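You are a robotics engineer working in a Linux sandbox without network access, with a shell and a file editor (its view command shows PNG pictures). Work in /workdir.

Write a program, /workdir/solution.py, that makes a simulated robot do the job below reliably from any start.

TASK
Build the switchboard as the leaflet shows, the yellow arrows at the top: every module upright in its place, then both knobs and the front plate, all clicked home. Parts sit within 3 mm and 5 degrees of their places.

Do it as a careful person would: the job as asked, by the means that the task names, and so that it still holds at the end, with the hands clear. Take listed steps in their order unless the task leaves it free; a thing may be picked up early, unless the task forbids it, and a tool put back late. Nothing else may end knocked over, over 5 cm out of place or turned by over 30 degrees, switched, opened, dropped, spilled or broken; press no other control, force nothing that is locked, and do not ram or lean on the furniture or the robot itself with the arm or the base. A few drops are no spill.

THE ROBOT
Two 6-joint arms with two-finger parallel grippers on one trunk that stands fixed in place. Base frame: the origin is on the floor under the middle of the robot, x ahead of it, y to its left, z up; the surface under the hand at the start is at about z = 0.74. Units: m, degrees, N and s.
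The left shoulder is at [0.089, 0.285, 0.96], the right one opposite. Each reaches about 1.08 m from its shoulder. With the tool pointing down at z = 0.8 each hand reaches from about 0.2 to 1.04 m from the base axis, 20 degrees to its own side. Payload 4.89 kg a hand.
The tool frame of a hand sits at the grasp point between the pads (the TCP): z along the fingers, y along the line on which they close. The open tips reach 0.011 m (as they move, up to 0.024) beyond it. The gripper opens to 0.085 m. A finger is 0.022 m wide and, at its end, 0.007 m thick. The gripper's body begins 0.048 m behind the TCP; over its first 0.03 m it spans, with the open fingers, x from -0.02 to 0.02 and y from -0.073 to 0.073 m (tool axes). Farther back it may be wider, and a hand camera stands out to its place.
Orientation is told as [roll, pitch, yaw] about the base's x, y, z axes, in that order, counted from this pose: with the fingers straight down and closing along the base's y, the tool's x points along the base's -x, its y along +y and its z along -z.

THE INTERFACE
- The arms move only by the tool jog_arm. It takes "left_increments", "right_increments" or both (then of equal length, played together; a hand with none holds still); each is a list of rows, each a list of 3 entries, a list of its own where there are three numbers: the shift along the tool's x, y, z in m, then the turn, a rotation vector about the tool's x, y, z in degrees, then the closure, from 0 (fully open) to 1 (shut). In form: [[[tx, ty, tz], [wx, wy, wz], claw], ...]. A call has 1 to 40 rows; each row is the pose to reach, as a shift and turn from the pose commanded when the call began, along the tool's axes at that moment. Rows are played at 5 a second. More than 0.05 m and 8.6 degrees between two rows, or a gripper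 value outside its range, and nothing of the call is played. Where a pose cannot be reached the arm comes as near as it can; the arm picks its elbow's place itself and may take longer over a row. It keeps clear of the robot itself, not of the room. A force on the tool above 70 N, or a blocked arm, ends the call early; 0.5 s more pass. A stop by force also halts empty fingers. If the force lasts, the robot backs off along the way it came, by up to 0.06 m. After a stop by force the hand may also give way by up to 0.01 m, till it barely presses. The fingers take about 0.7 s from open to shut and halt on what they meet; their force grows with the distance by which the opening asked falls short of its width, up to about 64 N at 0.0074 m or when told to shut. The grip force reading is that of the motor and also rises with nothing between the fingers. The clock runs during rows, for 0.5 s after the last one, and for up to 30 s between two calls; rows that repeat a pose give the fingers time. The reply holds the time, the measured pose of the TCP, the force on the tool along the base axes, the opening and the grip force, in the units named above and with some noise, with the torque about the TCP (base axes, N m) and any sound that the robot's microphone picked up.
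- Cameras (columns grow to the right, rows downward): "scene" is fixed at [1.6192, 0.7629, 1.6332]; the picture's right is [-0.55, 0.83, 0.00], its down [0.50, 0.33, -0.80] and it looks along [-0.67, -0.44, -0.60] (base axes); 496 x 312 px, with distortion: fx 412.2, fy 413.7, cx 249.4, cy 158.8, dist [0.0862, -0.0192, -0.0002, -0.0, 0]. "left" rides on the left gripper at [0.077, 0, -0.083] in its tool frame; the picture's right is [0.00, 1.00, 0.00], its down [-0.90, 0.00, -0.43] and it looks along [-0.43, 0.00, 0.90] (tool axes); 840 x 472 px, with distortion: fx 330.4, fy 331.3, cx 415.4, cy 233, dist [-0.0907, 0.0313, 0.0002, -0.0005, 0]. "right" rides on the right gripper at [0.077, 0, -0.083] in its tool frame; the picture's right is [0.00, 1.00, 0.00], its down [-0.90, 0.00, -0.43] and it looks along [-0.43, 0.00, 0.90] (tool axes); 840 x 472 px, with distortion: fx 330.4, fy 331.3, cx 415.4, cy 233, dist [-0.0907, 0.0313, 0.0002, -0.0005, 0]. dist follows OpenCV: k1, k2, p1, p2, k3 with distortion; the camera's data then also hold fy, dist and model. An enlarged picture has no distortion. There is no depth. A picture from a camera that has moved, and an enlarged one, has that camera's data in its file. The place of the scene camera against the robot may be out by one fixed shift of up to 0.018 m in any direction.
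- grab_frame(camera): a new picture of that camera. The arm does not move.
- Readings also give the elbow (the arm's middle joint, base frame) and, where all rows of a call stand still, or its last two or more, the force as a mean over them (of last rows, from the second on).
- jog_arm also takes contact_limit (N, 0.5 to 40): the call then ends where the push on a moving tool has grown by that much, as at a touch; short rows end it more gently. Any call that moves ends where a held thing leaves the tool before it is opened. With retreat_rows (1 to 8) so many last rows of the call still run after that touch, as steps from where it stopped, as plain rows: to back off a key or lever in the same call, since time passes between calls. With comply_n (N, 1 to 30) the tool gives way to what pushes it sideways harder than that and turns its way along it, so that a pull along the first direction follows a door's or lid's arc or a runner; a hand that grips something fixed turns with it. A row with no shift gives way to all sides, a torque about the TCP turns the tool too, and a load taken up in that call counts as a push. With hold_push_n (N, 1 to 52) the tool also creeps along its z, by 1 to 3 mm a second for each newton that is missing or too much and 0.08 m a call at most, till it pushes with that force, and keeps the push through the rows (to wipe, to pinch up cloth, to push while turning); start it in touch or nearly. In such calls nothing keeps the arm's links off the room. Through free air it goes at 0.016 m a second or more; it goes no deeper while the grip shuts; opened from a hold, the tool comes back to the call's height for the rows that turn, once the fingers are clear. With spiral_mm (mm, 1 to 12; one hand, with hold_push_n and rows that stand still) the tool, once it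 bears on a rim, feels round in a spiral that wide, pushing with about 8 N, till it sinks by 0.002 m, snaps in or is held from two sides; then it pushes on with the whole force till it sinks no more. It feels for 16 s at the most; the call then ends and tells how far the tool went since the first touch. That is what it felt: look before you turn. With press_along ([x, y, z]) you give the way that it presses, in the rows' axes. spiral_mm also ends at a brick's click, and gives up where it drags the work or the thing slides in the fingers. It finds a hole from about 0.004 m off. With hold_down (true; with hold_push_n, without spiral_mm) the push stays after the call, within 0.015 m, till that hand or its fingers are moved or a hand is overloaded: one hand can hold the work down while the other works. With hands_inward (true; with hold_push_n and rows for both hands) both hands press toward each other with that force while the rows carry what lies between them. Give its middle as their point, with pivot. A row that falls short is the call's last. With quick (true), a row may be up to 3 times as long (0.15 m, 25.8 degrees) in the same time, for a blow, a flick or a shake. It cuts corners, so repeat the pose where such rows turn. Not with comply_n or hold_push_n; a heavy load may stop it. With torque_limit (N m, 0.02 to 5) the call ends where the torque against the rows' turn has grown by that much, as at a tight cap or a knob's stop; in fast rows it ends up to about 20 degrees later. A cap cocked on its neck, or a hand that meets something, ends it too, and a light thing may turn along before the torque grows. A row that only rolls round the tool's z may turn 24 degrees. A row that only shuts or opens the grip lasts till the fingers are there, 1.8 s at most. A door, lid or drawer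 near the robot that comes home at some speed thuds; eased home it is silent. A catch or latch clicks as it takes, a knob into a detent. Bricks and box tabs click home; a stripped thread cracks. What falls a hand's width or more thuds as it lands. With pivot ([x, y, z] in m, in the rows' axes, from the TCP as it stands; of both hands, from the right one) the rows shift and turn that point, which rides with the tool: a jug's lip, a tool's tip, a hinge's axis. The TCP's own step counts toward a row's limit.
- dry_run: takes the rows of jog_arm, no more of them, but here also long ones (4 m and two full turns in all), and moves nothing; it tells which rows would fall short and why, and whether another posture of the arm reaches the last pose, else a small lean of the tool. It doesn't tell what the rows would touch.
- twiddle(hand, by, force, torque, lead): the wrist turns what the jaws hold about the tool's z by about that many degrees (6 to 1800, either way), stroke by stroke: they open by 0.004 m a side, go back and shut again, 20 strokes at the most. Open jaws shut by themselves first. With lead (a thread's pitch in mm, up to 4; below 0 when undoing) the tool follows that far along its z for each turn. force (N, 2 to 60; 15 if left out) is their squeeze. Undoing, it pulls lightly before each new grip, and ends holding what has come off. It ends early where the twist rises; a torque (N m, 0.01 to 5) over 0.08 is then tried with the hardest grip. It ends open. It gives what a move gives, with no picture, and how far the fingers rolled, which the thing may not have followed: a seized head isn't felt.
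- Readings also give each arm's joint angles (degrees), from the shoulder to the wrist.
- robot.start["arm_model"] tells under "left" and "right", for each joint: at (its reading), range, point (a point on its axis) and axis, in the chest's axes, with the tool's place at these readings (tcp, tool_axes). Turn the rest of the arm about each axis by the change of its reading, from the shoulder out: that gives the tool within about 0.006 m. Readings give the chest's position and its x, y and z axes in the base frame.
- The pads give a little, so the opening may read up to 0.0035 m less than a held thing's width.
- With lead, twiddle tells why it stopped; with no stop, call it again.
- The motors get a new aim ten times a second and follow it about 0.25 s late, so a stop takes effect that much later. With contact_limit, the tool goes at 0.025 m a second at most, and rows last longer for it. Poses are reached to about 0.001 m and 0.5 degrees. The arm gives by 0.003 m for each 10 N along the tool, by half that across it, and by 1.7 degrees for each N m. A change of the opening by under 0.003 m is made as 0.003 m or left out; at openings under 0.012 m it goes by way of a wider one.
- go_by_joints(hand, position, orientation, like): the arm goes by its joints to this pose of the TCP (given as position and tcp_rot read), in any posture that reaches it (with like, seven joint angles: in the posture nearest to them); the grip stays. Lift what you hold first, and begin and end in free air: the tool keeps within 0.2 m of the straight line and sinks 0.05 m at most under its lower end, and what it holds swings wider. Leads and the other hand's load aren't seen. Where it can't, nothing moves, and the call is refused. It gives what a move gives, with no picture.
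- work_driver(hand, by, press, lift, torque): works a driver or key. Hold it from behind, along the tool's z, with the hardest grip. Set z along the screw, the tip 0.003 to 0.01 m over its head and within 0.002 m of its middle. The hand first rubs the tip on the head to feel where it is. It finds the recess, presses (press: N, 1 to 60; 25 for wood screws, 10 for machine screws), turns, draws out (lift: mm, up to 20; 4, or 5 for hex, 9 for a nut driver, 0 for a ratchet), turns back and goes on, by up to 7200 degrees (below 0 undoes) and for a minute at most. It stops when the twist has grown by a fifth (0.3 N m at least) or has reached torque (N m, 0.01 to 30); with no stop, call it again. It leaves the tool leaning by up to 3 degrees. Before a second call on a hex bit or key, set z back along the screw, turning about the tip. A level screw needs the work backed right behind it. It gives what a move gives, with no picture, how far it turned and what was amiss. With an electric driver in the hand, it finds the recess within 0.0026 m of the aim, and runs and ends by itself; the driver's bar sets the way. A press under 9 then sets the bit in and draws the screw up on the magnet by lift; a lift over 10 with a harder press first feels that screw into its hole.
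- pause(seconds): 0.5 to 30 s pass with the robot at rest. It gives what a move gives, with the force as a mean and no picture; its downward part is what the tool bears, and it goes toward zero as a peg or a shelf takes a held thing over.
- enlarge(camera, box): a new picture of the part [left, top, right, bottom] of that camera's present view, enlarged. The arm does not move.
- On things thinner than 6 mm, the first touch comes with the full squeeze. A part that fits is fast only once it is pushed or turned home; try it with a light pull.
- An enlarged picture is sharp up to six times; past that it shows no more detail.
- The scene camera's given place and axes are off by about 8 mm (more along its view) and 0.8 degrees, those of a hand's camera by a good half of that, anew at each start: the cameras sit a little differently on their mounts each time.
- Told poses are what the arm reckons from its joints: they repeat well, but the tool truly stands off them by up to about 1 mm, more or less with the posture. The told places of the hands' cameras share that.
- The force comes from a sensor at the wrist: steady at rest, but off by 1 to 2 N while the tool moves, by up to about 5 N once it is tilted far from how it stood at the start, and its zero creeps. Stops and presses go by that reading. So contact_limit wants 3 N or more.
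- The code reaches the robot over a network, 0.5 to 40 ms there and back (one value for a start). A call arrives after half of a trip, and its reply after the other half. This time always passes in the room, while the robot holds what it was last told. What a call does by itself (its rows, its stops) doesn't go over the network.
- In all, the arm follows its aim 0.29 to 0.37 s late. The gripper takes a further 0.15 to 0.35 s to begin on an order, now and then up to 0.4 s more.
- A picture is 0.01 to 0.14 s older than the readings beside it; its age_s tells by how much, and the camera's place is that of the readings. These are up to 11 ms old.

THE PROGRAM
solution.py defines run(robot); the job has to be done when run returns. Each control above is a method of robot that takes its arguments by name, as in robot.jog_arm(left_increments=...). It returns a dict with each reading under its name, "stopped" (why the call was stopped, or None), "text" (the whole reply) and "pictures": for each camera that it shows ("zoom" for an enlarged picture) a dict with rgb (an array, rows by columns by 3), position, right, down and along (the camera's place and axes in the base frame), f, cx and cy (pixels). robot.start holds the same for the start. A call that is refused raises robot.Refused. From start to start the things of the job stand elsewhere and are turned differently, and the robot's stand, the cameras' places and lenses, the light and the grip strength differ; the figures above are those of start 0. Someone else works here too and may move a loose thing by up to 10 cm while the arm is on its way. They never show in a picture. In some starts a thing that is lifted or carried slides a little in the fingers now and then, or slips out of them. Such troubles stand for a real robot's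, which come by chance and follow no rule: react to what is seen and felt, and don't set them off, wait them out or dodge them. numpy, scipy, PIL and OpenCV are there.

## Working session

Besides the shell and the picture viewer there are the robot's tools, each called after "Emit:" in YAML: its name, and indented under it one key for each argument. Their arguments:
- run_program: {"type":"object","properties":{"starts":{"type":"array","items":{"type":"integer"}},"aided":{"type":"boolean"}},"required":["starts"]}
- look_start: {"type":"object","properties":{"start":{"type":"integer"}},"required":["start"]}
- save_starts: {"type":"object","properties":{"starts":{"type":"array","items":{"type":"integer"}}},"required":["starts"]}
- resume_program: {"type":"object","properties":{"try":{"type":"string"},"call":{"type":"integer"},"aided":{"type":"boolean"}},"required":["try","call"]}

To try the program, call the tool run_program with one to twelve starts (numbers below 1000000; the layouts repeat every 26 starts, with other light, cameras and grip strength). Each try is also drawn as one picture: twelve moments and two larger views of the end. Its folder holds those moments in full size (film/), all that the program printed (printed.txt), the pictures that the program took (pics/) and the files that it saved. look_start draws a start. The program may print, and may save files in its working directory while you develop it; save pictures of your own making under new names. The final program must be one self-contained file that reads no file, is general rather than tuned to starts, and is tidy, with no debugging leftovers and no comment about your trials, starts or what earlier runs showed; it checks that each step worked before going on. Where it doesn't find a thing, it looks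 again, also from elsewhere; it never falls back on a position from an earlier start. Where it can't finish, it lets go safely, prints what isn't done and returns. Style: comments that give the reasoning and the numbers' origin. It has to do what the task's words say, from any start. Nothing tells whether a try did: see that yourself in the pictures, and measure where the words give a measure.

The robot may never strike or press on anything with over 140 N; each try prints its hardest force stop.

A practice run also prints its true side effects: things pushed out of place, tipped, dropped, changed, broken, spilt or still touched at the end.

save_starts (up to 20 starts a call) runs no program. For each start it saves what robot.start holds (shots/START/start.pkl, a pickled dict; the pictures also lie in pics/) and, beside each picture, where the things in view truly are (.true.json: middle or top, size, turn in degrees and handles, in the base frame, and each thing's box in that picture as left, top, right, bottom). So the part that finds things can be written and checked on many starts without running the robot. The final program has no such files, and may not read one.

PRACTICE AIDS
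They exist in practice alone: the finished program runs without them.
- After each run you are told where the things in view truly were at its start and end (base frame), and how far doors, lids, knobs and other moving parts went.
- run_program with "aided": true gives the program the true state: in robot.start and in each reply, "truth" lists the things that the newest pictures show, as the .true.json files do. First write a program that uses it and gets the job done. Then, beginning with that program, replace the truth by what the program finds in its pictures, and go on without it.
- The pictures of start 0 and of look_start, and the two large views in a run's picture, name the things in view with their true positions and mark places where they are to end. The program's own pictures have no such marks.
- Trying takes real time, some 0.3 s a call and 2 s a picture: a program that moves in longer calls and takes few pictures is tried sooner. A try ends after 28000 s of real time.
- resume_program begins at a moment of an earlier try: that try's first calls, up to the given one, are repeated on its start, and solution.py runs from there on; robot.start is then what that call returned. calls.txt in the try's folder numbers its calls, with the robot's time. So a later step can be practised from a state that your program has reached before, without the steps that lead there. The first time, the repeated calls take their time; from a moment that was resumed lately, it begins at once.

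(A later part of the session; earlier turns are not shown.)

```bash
        # A box that was moved along its rows would leave half of the edges in place, so both directions must agree.
        seen, _, _, weights = seen_edges(board, T, view, others, 0.6 * MM)
        shares = [(weights[along] > 0).sum() / max(along.sum(), 20) for along in abs(board.rim_along[seen, :2].T) > 0.9]
        print('box', np.round(shares, 2), round(_ if False else 0), (T - self.box)[:2, 3] * 1e3, round(wrap(heading(T[:, 0]) - heading(self.box[:, 0])), 2))
        if min(shares) > 0.6:
            self.box = T
        return min(shares) > 0.6

'''.replace(" round(_ if False else 0),","")+s[b:]
open('src/p5_world.py','w').write(s)
sub('p1_base.py','from functools','from copy import copy\nfrom functools')
# ---- hand
s=open('src/p6_hand.py').read()
a=s.index('    def settle'); b=s.index('    def viewpoints')
s=s[:a]+'''    def settle(self, T, within):
        """The arm turns in steps of 0.5 degrees and stops up to 1 mm off; this goes on until the load is near."""
        arm, point = self.arm, self.held.middle if self.held else np.zeros(3)
        self.check(arm.move(T))
        for tries in range(6):
            off = Rotation.from_matrix(T[:3, :3] @ arm.pose[:3, :3].T).as_rotvec(degrees=True)
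            steps = np.round(off / [1.2, 1.2, 0.6]) if self.held and self.held.flat else np.zeros(3)
            R = Rotation.from_rotvec(0.5 * steps, degrees=True).as_matrix() @ arm.pose[:3, :3]
            better = pose(apply(T, point) - R @ point, R)
            if not steps.any() and abs(better - arm.pose)[:2, 3].max() < within:
                break
            self.check(arm.move(better, rest=0))
        print('settled', tries, off, (better - arm.pose)[:2, 3] * 1e3)

'''+s[b:]
a=s.index('    def look_at(self'); b=s.index('    def over')
s=s[:a]+'''    def look_at(self, target, distance, count=1, **directions):
        """Pictures of the target from the nearest viewpoints, at least 15 cm apart; fewer where there aren't so many."""
        views = []
        for _ in range(count):
            for T in self.viewpoints(target, distance, **directions):
                if all(norm(apply(T, EYE) - view.eye) > 0.15 for view in views):
                    self.go(T)
                    views.append(self.look())
                    break
        return views

'''+s[b:]
open('src/p6_hand.py','w').write(s)
sub('p6_hand.py','''        picture = self.robot.enlarge(camera="left", box=box)["pictures"]["zoom"]
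        return View(picture, self.mount''','''        reply = self.robot.enlarge(camera="left", box=box)
        self.arm.listen(reply)
        return View(reply["pictures"]["zoom"], self.mount''')
sub('p4_arm.py','''        self.reply = reply
        self.clicks += any("snap" in line or "click" in line for line in reply["text"].splitlines() if "heard" in line)
''','''        self.reply = reply
        self.listen(reply)
''')
sub('p4_arm.py','''    def read(self, reply):''','''    def listen(self, reply):
        self.clicks += any("snap" in line or "click" in line for line in reply["text"].splitlines() if "heard" in line)

    def read(self, reply):''')
E
cat > src/p7_job.py <<'E'


# ---------------------------------------------------------------- the job

# The leaflet's board, row by row from the yellow arrows down and from left to right.
ROWS = [["two-way switch", "light switch", "light switch", "light switch", "bell push", "two-way switch"],
        ["fan regulator", "light switch", "light switch", "dimmer"],
        ["five-pin insert", "power switch", "charger", "five-pin insert"]]
KNOBS = [("white knob", "fan regulator"), ("black knob", "dimmer")]
# Position, yaw and pitch of views that together cover what the left hand can reach of the bench.
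SURVEY = [(0.50, 0.38, 1.12, 0, 10), (0.50, 0.06, 1.12, 0, 10), (0.70, 0.08, 1.12, 0, 0), (0.78, 0.12, 1.10, 0, -28),
          (0.80, 0.40, 1.10, 0, -25), (0.70, 0.40, 1.12, 0, 0), (0.72, 0.27, 1.10, -70, -35)]
TRIES = 8
PROUD = 1.0  # mm by which a part that is home stands off what it sits on


def leaflet_steps():
    """Each part with the pose that it is to have in the box's frame, in the leaflet's order."""
    steps = []
    for y, row in zip((ROW_PITCH, 0, -ROW_PITCH), ROWS):
        x = -3 * PITCH
        for kind in row:
            width = PITCH * round(2 * SHAPES[kind].high[0] / MM / PITCH)
            steps.append(Part(kind, pose(np.array([x + width / 2, y, BOX_TOP - NECK + PROUD]) * MM)))
            x += width
    dials = {step.kind: step.T for step in steps}
    steps += [Part(knob, raised(dials[dial], (FACE + PROUD) * MM)) for knob, dial in KNOBS]
    return steps + [Part("front plate", pose((BOX_TOP + PROUD) * MM * UP))]


def either_way(values):
    return [sign * value for value in values for sign in ((-1, 1) if value else (1,))]


def awkwardness(T):
    """How far the hand is tilted, in degrees; a tilt that brings the camera down counts for more."""
    return np.degrees(np.arccos(min(1, -T[2, 2]))) * (1.2 if T[2, 0] < 0 else 1)


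def grips(part, bench, pitches, anyhow=False):
    """Hand poses that close on a part, each with the width held and a cost in degrees.

    To be fitted, a module is taken by the ends of its head; only to be moved, also crosswise or by its body.
    """
    if part.flat:
        yield from plate_grips(part, pitches, anyhow)
        return
    if part.round:  # lying, it is taken near its top, so that the fingers clear the bench once it stands
        holds = [(turn("z", a) @ X, KNOB_HEIGHT * (0.5 if part.upright else 0.8), 0) for a in range(0, 180, 15)]
    else:
        holds = [(Y, (NECK + FACE) / 2, 0), (X, (NECK + FACE) / 2, 20), (Y, NECK / 2, 40), (X, NECK / 2, 50)]
    for axis, height, cost in holds if anyhow or part.round else holds[:1]:
        width = np.ptp(part.shape.corners @ axis)
        for along in (part.T[:3, :3] @ axis, part.T[:3, :3] @ -axis):
            for pitch in pitches if abs(along[2]) < (0.15 if part.round else 0.75) else ():
                R = turn("z", heading(along) - 90) @ turn("x", np.degrees(np.arcsin(along[2]))) @ hand_axes(0, pitch)
                tips = apply(part.T, height * MM * UP) + 2.5 * MM * R[:, 2]
                tips[2] = max(tips[2], bench + (2 + 11 * abs(R[2, 0])) * MM)  # the pad's lower corner clears the bench
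                yield pose(tips - tip_reach(width) * R[:, 2], R), width, cost


def plate_grips(part, pitches, anyhow):
    """To be fitted, the plate is held by a divider's upper half, so that it meets the modules before the fingers do.

    Only to be moved, it is held deeper, and as near to its middle as the arm reaches.
    """
    for offset in either_way((0, 12, 24, 36, 48)) if anyhow else [0]:
        for pitch, y, yaw in product(pitches, (-ROW_PITCH / 2, ROW_PITCH / 2), (0, 180)):
            point = apply(part.T, np.array([offset, y, 1.5 if anyhow and not part.astray else 3.5]) * MM)
            T = with_tips_at(point, part.T[:3, :3] @ hand_axes(yaw, pitch), DIVIDER * MM)
            yield T, DIVIDER * MM, 2 * abs(offset)


class Job:
    def __init__(self, robot):
        self.robot, self.world = robot, World()
        self.hand = Hand(robot, self.world)
        self.arm = self.hand.arm
        self.to_do, self.is_set_up, self.clicks_before = leaflet_steps(), False, 0

    # ---- finding things

    def survey(self):
        views = []
        for *position, yaw, pitch in SURVEY:
            self.hand.go(pose(position, hand_axes(yaw, pitch)))
            views.append(self.hand.look())
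        return views

    def take_stock(self, views):
        """Finds the leaflet, the plate and the small parts afresh. The last view is too flat for small things."""
        self.world.find_leaflet(views)
        if not any(part.flat for part in self.world.fitted):
            self.world.find_plate(views)
        for view in views[:-1]:
            self.world.observe(view)
        print('stock', [(p.kind, p.middle.round(3).tolist(), int(p.upright)) for p in self.world.loose], 'missing', self.missing())

    def missing(self):
        wanted = Counter(step.kind for step in self.to_do if step not in self.world.fitted)
        return wanted - Counter(part.kind for part in self.world.loose)

    def set_up(self):
        """Parks the right arm, finds the box, tunes the camera on it, and finds the parts."""
        world, hand, arm = self.world, self.hand, self.arm
        right = Arm(self.robot, "right")
        right.move(pose([*right.aim[:2, 3], 1.13], DOWN), rest=0)
        right.move(pose([0.33, -0.48, 1.15], DOWN))
        arm.move(pose([*arm.aim[:2, 3], 1.12], DOWN))
        views = self.survey()
        hand.wood = np.median([view.wood for view in views], 0)
        world.map_bench(views)
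        world.find_box(views)
        world.find_leaflet(views)
        close = []
        for yaw, pitches in [(-130, (-15, 0)), (-60, (0, -15)), (10, (-30, -15)), (80, (-20, 0)), (150, (0, -15))]:
            close += hand.look_at(self.box_top(), 0.27, yaws=(yaw - 20, yaw, yaw + 20), pitches=pitches)
        world.box, _ = fit(BOX, world.box, close + views, world.surroundings(), FLAT + [0, 0, 2 * MM, 0, 0, 0],
                           (12, 9, 6, 4, 2.5, 1.5), mount=MOUNT_PLAY)
        T = hand.over(apply(world.box, np.array([0, ROW_PITCH / 2, BOX_TOP + 2]) * MM), 0, self.along_rows())
        hand.go(raised(T, 0.05), 0)
        hand.check(arm.move(T))
        if not hand.touch(-0.016 * UP):
            raise Trouble("the box isn't where it was seen")
        world.bench = world.box[2, 3] = hand.lowest() - BOX_TOP * MM
        hand.withdraw(raised(T, 0.06))
        world.box, share = fit(BOX, world.box, close + views, world.surroundings(), reaches=(2, 1.2, 0.8), mount=MOUNT_PLAY)
        print('cal', len(close), round(share, 2), world.bench)
        if share < 0.6 or len(close) < 3:
            raise Trouble("the pictures of the box don't agree")
        hand.mount = inv(close[0].told) @ close[0].camera
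        world.box = max([world.box, spun(world.box, 180)], key=lambda T: sum(likeness(BOX, T, view)[0] for view in close))
        self.take_stock(views)
        self.is_set_up = True

    def box_top(self):
        return apply(self.world.box, BOX_TOP * MM * UP)

    def along_rows(self):
        """The hand's yaws at which its jaws close across the box's rows."""
        return [heading(self.world.box[:, 0]) + a for a in (0, 180)]

    def look_at_box(self):
        """A picture of the box, which is measured in it; None if it isn't there."""
        for view in self.hand.look_at(self.box_top(), 0.27):
            if self.world.follow_box(view, (6, 4, 2.5, 1.5, 0.8)):
                return view
        return None

    def search_near(self, spot):
        """Looks for missing parts from three sides of a spot."""
        views = self.hand.look_at(spot, 0.31, count=3)
        for view in views:
            self.world.observe(view)
        for kind in self.missing() if len(views) > 1 else ():
            self.world.find_astray(kind, views, spot)

    # ---- taking and putting down

    def can_take(self, part, T, width):
        """The opening with which the hand can come to a grip along its own axis, or None."""
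        things, need = self.world.things(without=part), MM if part.astray else 2.5 * MM
        for opening in (width + 12 * MM, width + 7 * MM):
            if all(self.hand.room(backed(T, by), opening, things) > need + by / 10 for by in (0, 0.02, 0.045, STAND_OFF)):
                return opening
        return None

    def take(self, part, choose):
        """Picks a part up. `choose` gives a grip for it (pose, width, opening, more) or None; `more` is returned."""
        world, hand, arm, looked = self.world, self.hand, self.arm, False
        for _ in range(4):
            grip = choose(part)
            if grip is None:
                raise Trouble(f"no way to take the {part.kind}")
            T, width, opening, more = grip
            before = backed(T, STAND_OFF)
            if looked and norm(before[:3, 3] - arm.aim[:3, 3]) < 0.025 and angle_between(before, arm.aim) < 16:
                break
            hand.go(before, opening)
            view, kind, looked = hand.look(), part.kind, True
            part = world.confirm(part, view)
            world.observe(view)
            if part is None or part.kind != kind:
                raise Trouble(f"the {kind} isn't where it was")
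        else:
            raise Trouble(f"no steady view of the {part.kind}")
        hand.check(arm.move(backed(T, 0.035), opening))
        if arm.move(T, step=0.005, contact_limit=5):
            hand.withdraw(before)
            raise Trouble(f"the fingers met something on the way to the {part.kind}")
        arm.play([T], 0 if part.flat else width - SQUEEZE)  # the plate is long, and its weight pries at the grip
        if abs(arm.gap - width + 1.5 * MM) > 3 * MM:
            hand.let_go(opening)
            hand.withdraw(before)
            raise Trouble(f"the fingers didn't close on the {part.kind}")
        print('took', part.kind, part.middle, arm.gap, arm.squeeze, round(awkwardness(T)))
        world.loose.remove(part)
        part.T, part.astray = inv(arm.pose) @ part.T, False
        if not part.flat:
            part.T[1, 3] -= part.middle[1]  # the jaws have centred it
        hand.held = part
        hand.check(arm.move(raised(arm.aim, CARRY), rest=0))
        return more

    def turn_needed(self, A, B):
        return abs(self.hand.reach.spin_between(A, B))

    def grip_for_seat(self, part, step):
        """A nearly upright grip with which the hand also has room at the part's seat, and that seat."""
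        if not part.upright:
            return None
        world, things = self.world, self.world.things(without=part)
        spins = range(0, 360, 30) if part.round else (0, 180) if part.flat else [0]
        lowest = 0.014 if part.flat else 0.002  # the fingers get no deeper than the modules' rockers
        options = grips(part, world.bench, [0] if part.flat else either_way((0, 10, 20)))
        for T, width, _ in sorted(options, key=lambda grip: awkwardness(grip[0]) + self.turn_needed(self.arm.aim, grip[0]) / 40):
            opening = self.can_take(part, T, width)
            ends = [(world.box @ spun(step.T, spin) @ inv(part.T) @ T, spin) for spin in spins if opening]
            for there, spin in sorted(ends, key=lambda end: self.turn_needed(T, end[0])):
                if all(self.hand.room(raised(there, by), width + 7 * MM, things) > 2 * MM for by in (lowest, 0.04, CARRY)):
                    return T, width, opening, spun(step.T, spin)
        return None

    def free_places(self, part, near):
        """Places within easy reach, the nearest first, whose surroundings leave the part some room."""
        world, half = self.world, min(part.shape.high[:2]) + (0.03 if part.flat else 0.04)
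        places = np.vstack([near[:2], GRID[::8, ::8].reshape(-1, 2)])
        places = np.column_stack([places, np.full(len(places), world.bench + 0.01)])
        out = norm(places[:, :2] - LEFT_SHOULDER, axis=1)
        places = places[world.on_bench(places, half) & (out > 0.35) & (out < 0.75)]
        for shape, T in world.things(without=part) + [(BOX_ROOM, world.box)]:
            places = places[shape.depth(apply(inv(T), places)) > half]
        return sorted(places - 0.01 * UP, key=lambda place: norm(place - near))

    def can_leave(self, part, S, T, width):
        """Whether the part has room in the pose S on the bench, and the hand, at T, room to come and go."""
        things, rim = self.world.things(without=part), apply(S, part.shape.rim[::4])
        return (all(self.hand.room(P, width + 12 * MM, things) > 4 * MM
                    for P in (T, raised(T, CARRY), backed(T, 0.04), backed(T, STAND_OFF)))
                and all(shape.depth(apply(inv(place), rim)).min() > 0.02 for shape, place in things)
                and self.world.on_bench(rim, 0.02).all())

    def handholds(self, part, sides):
        """Grips that can be taken and that can set the part down on one of these sides; with that resting pose.

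        To turn a part by a right angle, it is taken with the hand tilted one way and set down with it tilted the other.
        """
        rests = [spun(rested(part.kind, side, 0, np.zeros(3)), spin) for side in sides
                 for spin in ([0] if side == "foot" else range(0, 360, 15 if part.round else 180))]
        options = []
        for T, width, cost in grips(part, self.world.bench, range(-60, 61, 6), anyhow=True):
            for rest in rests if self.hand.reach.margin(T) > 0 else ():
                there = rest @ inv(part.T) @ T
                if (abs(there[2, 1]) < 0.06 and there[2, 2] < -0.45  # jaws level, fingers downward
                        and apply(there, hand_points(round(width / MM) + 12))[:, 2].min() > 1.4 * MM):
                    cost += max(awkwardness(T), awkwardness(there)) + self.turn_needed(self.arm.aim, T) / 40
                    options.append((cost, T, width, rest))
                    break
        for _, T, width, rest in sorted(options, key=first):
            opening = self.can_take(part, T, width)
            if opening:
                yield T, width, opening, rest

    def grip_to_ready(self, part, step):
        """A grip, and a pose on the bench from which the part can go to its seat, or else at least be stood up."""
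        places = self.free_places(part, part.middle)
        for sides in (["foot"], ["side", "end"])[:2 - part.flat]:
            for T, width, opening, rest in islice(self.handholds(part, sides), 6):
                hand = inv(part.T) @ T
                for place in places[:30]:
                    ends = [pose(place, turn("z", yaw)) @ rest for yaw in range(0, 360, 30)]
                    for S in sorted(ends, key=lambda S: self.turn_needed(T, S @ hand)):
                        if self.can_leave(part, S, S @ hand, width):
                            now, part.T, part.astray = (part.T, part.astray), S, False
                            ready = self.grip_for_seat(part, step) if part.upright else any(self.handholds(part, ["foot"]))
                            part.T, part.astray = now
                            if ready:
                                return T, width, opening, S
        return None

    def put_down(self, S, slack=6 * MM):
        """Sets the load on the bench in the pose S; `slack` is how much sooner than thought it may touch."""
        hand, arm, load = self.hand, self.arm, self.hand.held
        hand.go(raised(S @ inv(load.T), CARRY))
        hand.look_at_load()
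        T = S @ inv(load.T)
        hand.check(arm.move(raised(T, 0.045), rest=0))
        hand.touch(-0.05 * UP)
        print('put', (arm.pose[2, 3] - T[2, 3]) * 1e3)
        if arm.pose[2, 3] > T[2, 3] + slack:
            raise Trouble(f"something is in the way of the {load.kind}")
        hand.let_go(arm.gap + 12 * MM)
        load.T = S
        self.world.loose.append(load)
        hand.withdraw(backed(arm.aim, STAND_OFF))

    def set_aside(self):
        """Puts the load down as it hangs, on the side away from the box, which may have been moved."""
        load, now = self.hand.held, self.arm.pose @ self.hand.held.T
        under = np.array([*apply(now, load.shape.middle)[:2], apply(now, load.shape.corners)[:, 2].min()])
        for place in self.free_places(load, HOME - [0.12, 0.1, 0]):
            for yaw in either_way((0, 60, 120, 180)):
                S = pose(place, turn("z", yaw)) @ shifted(now, -under)
                if self.can_leave(load, S, S @ inv(load.T), self.arm.gap):
                    return self.put_down(S, 0.025)
        raise Trouble(f"no place to put the {load.kind}")

    def fetch(self, step):
        """Takes a part for the step, first standing it up or moving it if need be. Returns its seat."""
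        for _ in range(5):
            parts = [part for part in self.world.loose if part.kind == step.kind]
            parts = [part for part in parts if part.astray] or sorted(parts, key=lambda part: -part.T[2, 2])
            if not parts:
                raise Trouble(f"no {step.kind} is to be seen")
            for part in parts:
                if self.grip_for_seat(part, step):
                    return self.take(part, lambda part: self.grip_for_seat(part, step))
            part = next((part for part in parts if self.grip_to_ready(part, step)), parts[0])
            self.put_down(self.take(part, lambda part: self.grip_to_ready(part, step)))
        raise Trouble(f"the {step.kind} won't stand ready")

    # ---- fitting

    def lower_onto(self, seat):
        """Measures load and board in one picture, and lowers the load until it touches.

        Returns the hand's pose for the seat.
        """
        world, hand, load = self.world, self.hand, self.hand.held
        # The heights over its seat at which it just clears the knobs and modules, the shaft, or the modules' heads.
        clear = [0.032, 0.016] if load.flat else [0.016] if load.round else [0.038]
        for height in clear:
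            hand.go(raised(world.box @ seat @ inv(load.T), height + (0.004 if height < clear[0] else 0.015)))
            view, seen = hand.look_at_load()
            if not seen:
                raise Trouble(f"the {load.kind} doesn't sit as it was taken")
            if not world.follow_box(view):
                raise Trouble("the box isn't where it was")
        T = world.box @ seat @ inv(load.T)
        self.clicks_before = self.arm.clicks
        hand.settle(raised(T, clear[-1]), (0.4 if load.flat or load.round else 0.8) * MM)
        hand.touch(-(clear[-1] + 0.003) * UP, 5)
        print('proud', (self.arm.pose[2, 3] - T[2, 3]) * 1e3)
        return T

    def insert(self, step):
        """Brings a module into its slot or a knob onto its shaft, and pushes it with the hardest grip."""
        hand, arm = self.hand, self.arm
        seat = self.fetch(step)
        for _ in range(3):
            T = self.lower_onto(seat)
            if arm.pose[2, 3] < T[2, 3] + (8 if step.round else 12) * MM:  # on the rim it would stand at 11 or 21 mm
                break
            hand.withdraw(raised(arm.aim, 0.03))
        else:
            raise Trouble(f"the {step.kind} doesn't go in")
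        arm.play([arm.aim], 0)
        hand.push_down()
        print('pushed', (arm.pose[2, 3] - T[2, 3]) * 1e3)
        hand.let_go(2 * step.shape.high[1] + 7 * MM)
        self.world.fitted.append(step)
        hand.withdraw(raised(T, 0.05))

    def lay_plate(self, step):
        """Sets the plate's windows over the modules; from there it sinks by its own weight."""
        world, hand = self.world, self.hand
        T = self.lower_onto(self.fetch(step))
        plate = hand.held
        hand.let_go((DIVIDER + 7) * MM)
        hand.withdraw(raised(T, 0.06))
        plate.T, plate.astray = world.box @ raised(step.T, 4 * MM), True
        judge(plate, hand.look_at(self.box_top(), 0.27, count=2), world.things(), (5, 3, 2, 1.2, 0.8))
        heights = apply(inv(world.box @ step.T) @ plate.T, centred(0.19, 0.23, 0))[:, 2]
        print('plate lies', heights * 1e3, (inv(world.box) @ plate.T)[:2, 3] * 1e3, plate.share)
        if plate.share < 0.55 or heights.max() > 6 * MM:  # on a module's head it would stand at 10 mm
            raise Trouble("the plate hasn't sunk")
        world.fitted.append(step)

    def press(self, point, gap):
        """Presses with the fingertips on a point given in the box's frame."""
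        hand = self.hand
        if not self.look_at_box():
            raise Trouble("the box isn't where it was")
        T = raised(hand.over(apply(self.world.box, point), gap, self.along_rows()), 0.01)
        hand.go(raised(T, 0.03), gap)
        hand.settle(T, 0.5 * MM)
        if not hand.touch(-0.02 * UP):
            raise Trouble("there is nothing to press")
        print('press at', (hand.lowest() - self.world.bench - point[2]) * 1e3)
        hand.push_down()
        print('pressed', (hand.lowest() - self.world.bench - point[2]) * 1e3, self.arm.clicks - self.clicks_before)
        hand.withdraw(raised(T, 0.03))

    def do(self, step):
        """Fits a part, and presses it until it is heard to click home."""
        if step not in self.world.fitted:
            (self.lay_plate if step.flat else self.insert)(step)
        if step.flat:
            spots = [([x, y * ROW_PITCH / 2, PLATE_THICK], 0) for x in (0, -50, 50) for y in (-1, 1)]
        elif step.round:
            spots = [([0, 0, KNOB_HEIGHT], 0)]
        else:
            spots = [([0, 0, FACE], LENGTH - 5)]  # on the head's two ends, clear of rocker and shaft
        for k, (point, gap) in enumerate(spots):
            if self.arm.clicks == self.clicks_before or step.flat and k < 2:
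                self.press(apply(step.T, MM * np.array(point)), gap * MM)
        if self.arm.clicks == self.clicks_before:
            self.world.fitted.remove(step)
            raise Trouble(f"the {step.kind} doesn't click home")

    # ---- mishaps

    def recover(self, thorough):
        """Frees the hand, and looks at what has changed: nearby first, then, if need be, everywhere."""
        world, hand, arm = self.world, self.hand, self.arm
        arm.play([arm.aim])
        if not hand.holds():
            hand.held = None
        spot = np.array([*arm.pose[:2, 3], world.bench + 0.02])
        hand.withdraw(raised(arm.aim, np.clip(world.bench + 0.14 - arm.aim[2, 3], 0, CARRY)))
        if hand.held:
            self.set_aside()
        if not self.is_set_up:
            return
        if thorough:
            world.loose = [part for part in world.loose if not part.astray]
        near, box_seen = hand.look_at(spot, 0.33), self.look_at_box()
        if box_seen:
            for view in near:
                world.observe(view)
            if self.missing():
                self.search_near(spot)
        print('recover', bool(box_seen), self.missing())
        if thorough or self.missing() or not box_seen:
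            views = self.survey()
            if not box_seen:
                world.find_box(views)
                if not self.look_at_box():
                    raise Trouble("the box isn't to be seen well")
            self.take_stock(views)
            for place in (world.box, world.stand):
                if self.missing() and place is not None:
                    self.search_near(apply(place, 0.03 * UP))

    def persist(self, action, *arguments):
        for attempt in range(TRIES):
            try:
                if attempt:
                    self.recover(thorough=attempt % 3 == 0)
                return action(*arguments)
            except Trouble as trouble:
                print(f"Trouble: {trouble}")
        raise Trouble("too many tries")

    def build(self):
        self.persist(self.set_up)
        self.finish()

    def finish(self):
        while self.to_do:
            print('==', self.to_do[0].kind)
            self.persist(self.do, self.to_do[0])
            self.to_do.pop(0)
            self.note()

    def note(self):
        pass


def run(robot):
    job = Job(robot)
    try:
        job.build()
        print("The switchboard is built.")
    except Trouble:
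        print("Not done:", ", ".join(step.kind for step in job.to_do))
    job.hand.go(pose(HOME, DOWN))
E
sed -i 's/^from operator/from itertools import islice, product\nfrom operator/' src/p1_base.py
sed -i 's/J.ready=True/J.is_set_up=True/' tools/devrun.py
tools/build.sh tools/devrun.py; time python3 tools/m4.py 2 0 | cut -c1-200 | grep -v 'pitch -\?0\]'; time python3 tools/m4.py 1 8 11 17| cut -c1-200
```

```text
start 0
   take bell push [0.309 0.224 0.75 ] [0.303 0.229 0.770 yaw -45 pitch 6] margin 2 
   put [0.452 0.126 0.75 ] [0.446 0.130 0.770 yaw -30 pitch 6]
   take bell push [0.452 0.126 0.75 ] [0.437 0.135 0.769 yaw -30 pitch -24] margin 9 
   put [0.452 0.126 0.757] [0.466 0.118 0.776 yaw -30 pitch 61]
   take two-way switch [0.495 0.217 0.75 ] [0.481 0.207 0.769 yaw 34 pitch -24] margin 17 
   put [0.484 0.158 0.757] [0.501 0.158 0.776 yaw 0 pitch 61]
   take charger [ 0.702 -0.058  0.75 ] [0.705 -0.033 0.765 yaw 84 pitch 48] margin 20 
   put [ 0.708 -0.034  0.756] [0.698 -0.040 0.782 yaw 30 pitch -37]
   take white knob [1.024 0.297 0.748] [1.020 0.303 0.768 yaw 120 pitch 20] margin 1 
   OUT OF REACH -9.6 [1.020 0.303 0.843 yaw 120 pitch 20]
   seat white knob [0.904 0.243 0.826 yaw 120 pitch 20]
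   take black knob [1.096 0.276 0.748] [1.085 0.283 0.768 yaw 150 pitch 36] margin 3 
   put [0.804 0.062 0.748] [0.798 0.051 0.768 yaw -120 pitch 36]
   take front plate [1.086 0.131 0.767] [1.078 0.164 0.790 yaw 0 pitch -42] margin 2 ('off', array([-0.008, -0.033,  0.009]))
   put [0.612 0.062 0.744] [0.604 0.095 0.767 yaw 0 pitch -42]
   rows 973
start 8
   take white knob [0.997 0.379 0.748] [0.993 0.378 0.769 yaw -165 pitch 10] margin 3 
   seat white knob [0.881 0.180 0.827 yaw -159 pitch 10]
   TROUBLE black knob no way to take black knob[1.113 0.385 0.752]
   take front plate [1.083 0.182 0.767] [1.078 0.215 0.790 yaw 1 pitch -36] margin 3 ('off', array([-0.009, -0.033,  0.008]))
   put [0.548 0.254 0.744] [0.543 0.287 0.767 yaw 0 pitch -36]
   take front plate [0.548 0.254 0.744] [0.548 0.221 0.767 yaw 0 pitch 0] margin 33 ('off', array([0.   , 0.033, 0.003]))
   seat front plate [0.843 0.144 0.814 yaw 6 pitch 0]
   rows 946
start 11
   take white knob [0.851 0.565 0.748] [0.851 0.565 0.769 yaw 135 pitch 0] margin 45 
   take black knob [0.965 0.645 0.748] [0.961 0.647 0.769 yaw 150 pitch 10] margin 17 
   seat black knob [0.873 0.301 0.827 yaw 161 pitch 10]
   take front plate [1.028 0.506 0.767] [1.009 0.533 0.790 yaw 45 pitch -12] margin 3 ('off', array([-0.011, -0.033,  0.004]))
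   OUT OF REACH -12.0 [1.009 0.533 0.865 yaw 45 pitch -12]
   put [0.676 0.126 0.744] [0.650 0.148 0.767 yaw 60 pitch -12]
   take front plate [0.676 0.126 0.744] [0.705 0.110 0.767 yaw 60 pitch 0] margin 55 ('off', array([-0.   ,  0.033,  0.003]))
   seat front plate [0.872 0.356 0.814 yaw 131 pitch 0]
   rows 932
start 17
   take white knob [0.822 0.558 0.748] [0.822 0.558 0.769 yaw 45 pitch 0] margin 48 
   take black knob [0.974 0.662 0.748] [0.970 0.661 0.769 yaw 15 pitch -10] margin 17 
   seat black knob [0.899 0.356 0.827 yaw 3 pitch -10]
   take front plate [1.029 0.507 0.767] [1.009 0.535 0.790 yaw -134 pitch 12] margin 2 ('off', array([-0.011, -0.033,  0.004]))
   OUT OF REACH -12.0 [1.009 0.535 0.865 yaw -134 pitch 12]
   put [0.644 0.126 0.744] [0.618 0.148 0.767 yaw -120 pitch 12]
   take front plate [0.644 0.126 0.744] [0.673 0.110 0.767 yaw -120 pitch 0] margin 58 ('off', array([-0.   ,  0.033,  0.003]))
   seat front plate [0.896 0.301 0.814 yaw -132 pitch 0]
   rows 957
real	0m3.152s
user	0m3.201s
sys	0m0.056s

real	0m8.561s
user	0m8.718s
sys	0m0.038s
```

```bash
cd /workdir && ls && wc -l src/*.py tools/*.py && cat src/p1_base.py src/p2_shapes.py
```

```text
core.py
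data
log.txt
pics
runs
shots
solution.py
src
src_old
start0
tools
view
    82 src/p1_base.py
   224 src/p2_shapes.py
   265 src/p3_vision.py
   154 src/p4_arm.py
   283 src/p5_world.py
   177 src/p6_hand.py
   477 src/p7_job.py
    29 tools/cal1.py
    21 tools/dev.py
    44 tools/devrun.py
    14 tools/e1.py
    39 tools/e2.py
    43 tools/e3.py
     9 tools/e4.py
     8 tools/e5.py
    34 tools/e6.py
     8 tools/e7.py
    20 tools/e8.py
    62 tools/geo.py
    45 tools/kin.py
    18 tools/leaf.py
    59 tools/lib0.py
    18 tools/m1.py
    40 tools/m2.py
    16 tools/m3.py
     5 tools/m4.py
    53 tools/mock.py
    10 tools/sheet.py
     7 tools/shw.py
     2 tools/sub.py
    14 tools/summ.py
    11 tools/t1.py
    13 tools/t2.py
    17 tools/t3.py
    11 tools/t4.py
    24 tools/t5.py
    21 tools/t6.py
    41 tools/vis.py
  2418 total
from collections import Counter
from copy import copy
from functools import lru_cache
from itertools import islice, product
from operator import itemgetter

import cv2
import numpy as np
from scipy.ndimage import gaussian_filter
from scipy.spatial import ConvexHull
from scipy.spatial.transform import Rotation

inv, norm, first = np.linalg.inv, np.linalg.norm, itemgetter(0)
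MM = 1e-3
X, Y, UP = np.eye(3)


class Trouble(Exception):
    """A step did not work; the caller looks again and decides what to do."""


# ---------------------------------------------------------------- geometry

def turn(axis, degrees):
    return Rotation.from_euler(axis, degrees, degrees=True).as_matrix()


def pose(p=(0, 0, 0), R=None):
    T = np.eye(4)
    T[:3, 3] = p
    if R is not None:
        T[:3, :3] = R
    return T


def twist(x):
    """The pose for a shift (m) and a rotation vector (rad)."""
    return pose(x[:3], Rotation.from_rotvec(x[3:]).as_matrix())


def apply(T, points):
    return np.asarray(points) @ T[:3, :3].T + T[:3, 3]


def shifted(T, by):
    return pose(by) @ T


def raised(T, by):
    return shifted(T, by * UP)


def backed(T, by):
    return T @ pose([0, 0, -by])


def spun(T, degrees):
    return T @ pose(R=turn("z", degrees))


def heading(v):
    return np.degrees(np.arctan2(v[1], v[0]))


def wrap(degrees):
    return (degrees + 180) % 360 - 180


def angle_between(A, B):
    return np.degrees(Rotation.from_matrix(A[:3, :3].T @ B[:3, :3]).magnitude())


DOWN = np.diag([-1.0, 1.0, -1.0])  # the tool's axes at roll = pitch = yaw = 0


def hand_axes(yaw, pitch=0.0):
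    """Jaws level. A pitch above 0 lifts the camera's side of the hand."""
    return turn("z", yaw) @ turn("y", pitch) @ DOWN


def hand_yaw(T):
    return wrap(heading(T[:3, 1]) - 90)


# ---------------------------------------------------------------- shapes
# All sizes are in mm, measured in close pictures of the parts.

def oblong(x0, x1, y0, y1, z):
    return np.array([[x0, y0, z], [x1, y0, z], [x1, y1, z], [x0, y1, z]], float)


def centred(w, h, z, x=0.0, y=0.0):
    return oblong(x - w / 2, x + w / 2, y - h / 2, y + h / 2, z)


def disc(r, z, x=0.0, y=0.0, n=10):
    a = 2 * np.pi * np.arange(n) / n
    r = r * 2 / (1 + np.cos(np.pi / n))  # so that the sides straddle the true circle
    return np.column_stack([x + r * np.cos(a), y + r * np.sin(a), np.full(n, z)])


def block(x0, x1, y0, y1, z0, z1, paint=None):
    return oblong(x0, x1, y0, y1, z0), oblong(x0, x1, y0, y1, z1), paint


def unit_normal(face):
    n = np.cross(face, np.roll(face, -1, 0)).sum(0)
    return n / norm(n)


def within(face, points):
    """Which points, seen along the normal of a convex face, lie inside it."""
    inward = np.cross(unit_normal(face), np.roll(face, -1, 0) - face)
    return (((points[:, None] - face) * inward).sum(2) >= 0).all(1)


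def scatter(face, spacing):
    """Points spread over a convex face, and the area that each stands for."""
    n = unit_normal(face)
    u = (face[1] - face[0]) / norm(face[1] - face[0])
    axes = np.array([u, np.cross(n, u)])
    flat = (face - face[0]) @ axes.T
    low, size = flat.min(0), np.ptp(flat, axis=0)
    counts = np.maximum(1, np.round(size / spacing)).astype(int)
    grid = np.stack(np.meshgrid(*[(np.arange(k) + 0.5) / k for k in counts]), -1).reshape(-1, 2)
    points = face[0] + (low + grid * size) @ axes
    return points[within(face, points)], size.prod() / counts.prod()


class Shape:
    """Convex solids (lower outline, upper outline, paint) and flat marks (outline, paint).

    It keeps points on its skin, to compare colours, and points on its edges, to fit a pose.
    Of a flat thing, given with its outlines, only the top counts.
    """

    def __init__(self, solids, marks=(), spacing=None, outlines=None):
        faces, self.hulls, lines = [], [], []
        planes = np.zeros((len(solids), max(len(s[0]) for s in solids) + 2, 4))
        planes[..., 3] = -1
        for k, (low, high, paint) in enumerate(solids):
            low, high, n = low * MM, high * MM, len(low)
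            own = [low[::-1], high] + [np.array([low[i - 1], low[i], high[i], high[i - 1]]) for i in range(n)]
            planes[k, :n + 2] = [[*unit_normal(f), -unit_normal(f) @ f[0]] for f in own]
            faces += [(f, paint) for f in own]
            self.hulls.append(np.vstack([low, high]))
            lines += [(ring[i - 1], ring[i]) for ring in (low, high) for i in range(n)]
            lines += list(zip(low, high)) if n == 4 else []
        self.planes, self.corners = planes, np.vstack(self.hulls)
        self.low, self.high = self.corners.min(0), self.corners.max(0)
        self.middle = (self.low + self.high) / 2
        marks = [(outline * MM, paint) for outline, paint in marks]
        self.faces = faces + marks
        if spacing:
            rings = [m[0] for m in marks]
            if outlines is not None:
                faces = [(face, paint) for face, paint in faces if unit_normal(face)[2] > 0.9]
                lines, rings = [], rings + [o * MM for o in outlines]
            self.cover(faces, marks, spacing * MM)
            self.trace(lines + [(ring[i - 1], ring[i]) for ring in rings for i in range(len(ring))], spacing * MM)

    def depth(self, points):
        """How far outside the shape each point is (below 0 inside); near corners a little too small."""
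        return (points @ self.planes[..., :3].transpose(0, 2, 1) + self.planes[:, None, :, 3]).max(2).min(0)

    def cover(self, faces, marks, spacing):
        rows = []
        for k, (face, paint) in enumerate(faces + marks):
            is_mark, n = k >= len(faces), unit_normal(face)
            points, area = scatter(face, spacing / 2 if is_mark else spacing)
            keep = self.depth(points + 0.2 * MM * n) > 0
            for mark, _ in [] if is_mark else marks:
                keep &= ~(within(mark, points) & (abs((points - mark[0]) @ unit_normal(mark)) < MM))
            rows += [(p, n, area, PAINTS[paint], is_mark) for p in points[keep]]
        self.skin, self.normals, self.areas, self.paints, self.marked = map(np.array, zip(*rows))
        self.order = np.argsort(np.arange(len(rows)) * 0.618034 % 1)  # any first few are evenly spread

    def trace(self, lines, spacing):
        rows = {}
        for a, b in lines:
            n = max(1, round(norm(b - a) / spacing))
            for t in (np.arange(n) + 0.5) / n:
                rows[tuple(np.round(a + t * (b - a), 6))] = (b - a) / norm(b - a)
        self.rim, self.rim_along = np.array(list(rows)), np.array(list(rows.values()))

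    def resting(self, down):
        """The turn that lays the shape on the side toward `down`, and how high its middle then is."""
        hull = ConvexHull(self.corners - self.middle).equations
        *normal, offset = hull[np.argmax(hull[:, :3] @ down / -hull[:, 3])]
        return Rotation.align_vectors([-UP], [normal])[0].as_matrix(), -offset

    def hides(self, points, eye):
        """Which points lie behind the shape for an eye; all in the shape's own frame."""
        normals, offsets = self.planes[..., :3], self.planes[..., 3]
        at_point = points @ normals.transpose(0, 2, 1) + offsets[:, None] + 0.05 * MM
        at_eye = (normals @ eye + offsets)[:, None] + 0.05 * MM
        cross = at_point / np.where(at_point == at_eye, 1e-12, at_point - at_eye)
        enter = np.where(at_point > 0, np.where(at_eye > 0, 2, cross), 0).max(2)
        leave = np.where((at_point <= 0) & (at_eye > 0), cross, 1).min(2)
        return (enter < leave).any(0)


class Group:
    """(shape, pose) pairs that move as one; enough of a Shape to fit its edges."""

    def __init__(self, members):
        self.members, self.middle = members, members[0][0].middle
        self.rim = np.vstack([apply(T, shape.rim) for shape, T in members])
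        self.rim_along = np.vstack([shape.rim_along @ T[:3, :3].T for shape, T in members])

    def hides(self, points, eye):
        hidden = np.zeros(len(points), bool)
        for shape, T in self.members:
            hidden[~hidden] = shape.hides(apply(inv(T), points[~hidden]), apply(inv(T), eye))
        return hidden


# Colours of faces that look up, in a picture scaled so that the bench's wood has the colour WOOD.
WOOD = np.array([165.0, 136.0, 92.0])
PAINTS = {"white": (222, 222, 214), "grey": (135, 138, 142), "dark": (64, 65, 68), "black": (55, 55, 55),
          "yellow": (220, 182, 48), "red": (175, 52, 50), "blue": (62, 95, 165), "green": (80, 180, 80),
          "steel": (175, 178, 182), "box": (88, 91, 95), "label": (235, 205, 80), "brown": (112, 86, 72),
          "paper": (205, 202, 192), "print": (72, 52, 40)}

PITCH, ROW_PITCH = 22.5, 66.0  # of the box's slots along a row, and of its rows
LENGTH, NECK, FACE = 44.6, 22.0, 32.0  # a module's length; heights of its head's underside and face
BOX_TOP, KNOB_HEIGHT, SHAFT_TOP, PLATE_THICK = 46.0, 16.0, 44.0, 8.0


def module_shape(units, paint, extra=(), marks=()):
    """A head on one or two dark bodies with tapered feet. It stands on z = 0, its top end toward +y."""
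    solids = []
    for x in (np.arange(units) - (units - 1) / 2) * PITCH:
        solids += [(centred(14.2, 35.8, 0, x), centred(18.6, 40.2, 4.5, x), "dark"),
                   (centred(18.6, 40.2, 4.5, x), centred(18.6, 40.2, NECK, x), "dark")]
    width = units * PITCH - 0.6
    solids.append((centred(width, LENGTH, NECK), centred(width, LENGTH, FACE), paint))
    return Shape(solids + list(extra), marks, spacing=2.2)


def switch_shape(paint, mark):
    top = centred(18.2, 38.2, FACE + 0.9)
    top[:2, 2] = FACE + 3.0  # the rocker stands out farther at the lower end
    flag = centred(10, 4, FACE + 1.5, y=13.5)
    return module_shape(1, paint, [(centred(18.2, 38.2, FACE), top, paint)], [(flag, mark)])


def dial_shape(paint, mark, dots):
    marks = [(disc(1.65, FACE, 18 * np.cos(a), 18 * np.sin(a), 6), mark)
             for a in np.radians(np.linspace(-30, 210, dots))]
    marks.append((np.array([[-9, -19.5, FACE], [9, -19.5, FACE], [9, -15, FACE]]), mark))
    return module_shape(2, paint, [(disc(3, FACE, n=8), disc(2.8, SHAFT_TOP, n=8), "steel")], marks)


def knob_shape(radius, paint):
    ring = lambda r, z: disc(r, z, n=20)
    bevel = KNOB_HEIGHT - 1.5
    return Shape([(ring(radius - 0.3, 0), ring(radius, bevel), paint),
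                  (ring(radius, bevel), ring(radius - 1.5, KNOB_HEIGHT), paint)], spacing=2.2)


def frame_shape(size, window, thickness, edges_at, paint, marks=()):
    """A slab with three windows, one for each row; its edges are plain to see at the given heights."""
    (w, h), (a, b) = np.array(size) / 2, np.array(window) / 2
    ys = [-h, -ROW_PITCH - b, -ROW_PITCH + b, -b, b, ROW_PITCH - b, ROW_PITCH + b, h]
    solids = [block(-a, a, y0, y1, 0, thickness, paint) for y0, y1 in zip(ys[::2], ys[1::2])]
    solids += [block(-w, -a, -h, h, 0, thickness, paint), block(a, w, -h, h, 0, thickness, paint)]
    outlines = [centred(*size, z) for z in edges_at]
    outlines += [centred(*window, z, y=k * ROW_PITCH) for z in edges_at for k in (-1, 0, 1)]
    return Shape(solids, marks, spacing=5, outlines=outlines)


def leaflet_shape():
    """The board in its own plane, with the dark pictures of the finished switchboard."""
    quad = lambda *corners: np.pad(np.array(corners, float), [(0, 0), (0, 1)])
    marks = [(oblong(107, 194, 12, 115, 0), "print"), (quad((5, 43), (77, 30), (96, 102), (23, 115)), "print"),
             (quad((-92, 37), (-27, 25), (-9, 91), (-75, 102)), "print"),
             (quad((-195, 155), (-125, 143), (-107, 222), (-177, 234)), "box")]
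    shape = Shape([block(-210, 210, 0, 300, -4, 0, "paper")], marks, spacing=12, outlines=[])
    outline = oblong(-210, 210, 0, 300, 0) * MM
    shape.trace([(outline[i - 1], outline[i]) for i in range(4)], 8 * MM)
    return shape


SHAPES = {
    "light switch": switch_shape("white", "red"),
    "two-way switch": switch_shape("grey", "red"),
    "bell push": switch_shape("yellow", "black"),
    "power switch": switch_shape("red", "white"),
    "charger": module_shape(1, "black", marks=[(centred(7.4, 12.2, FACE, y=y), "steel") for y in (-6.8, 9.8)]
                            + [(disc(1.9, FACE, y=-17.5, n=6), "green")]),
    "five-pin insert": module_shape(2, "white", marks=[
        (disc(r, FACE, x, y, 8), "black")
        for r, x, y in [(4.4, 0, 12.3), (2.4, -10.3, 0), (2.4, 10.3, 0), (3.2, -9.6, -10), (3.2, 9.6, -10)]]),
    "fan regulator": dial_shape("blue", "white", 5),
    "dimmer": dial_shape("grey", "black", 11),
    "white knob": knob_shape(14, "white"),
    "black knob": knob_shape(12, "black"),
    "front plate": frame_shape((191.6, 227.8), (136.9, 46.9), PLATE_THICK, (0, PLATE_THICK), "brown"),
}
PLATE, DIVIDER = SHAPES["front plate"], ROW_PITCH - 46.9  # the width of the plate's bars between two windows
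BOX = frame_shape((171.8, 207.8), (132.1, 41.1), BOX_TOP, (BOX_TOP,), "box",
                  [(centred(60, 13, BOX_TOP, y=95.5), "label")])
LEAFLET = leaflet_shape()
LEAFLET_REST = pose([0, 0, 4 * MM], turn("x", 60))  # it leans back on its stand
BATTENS = 23.0  # the height of the battens on which the plate waits
```

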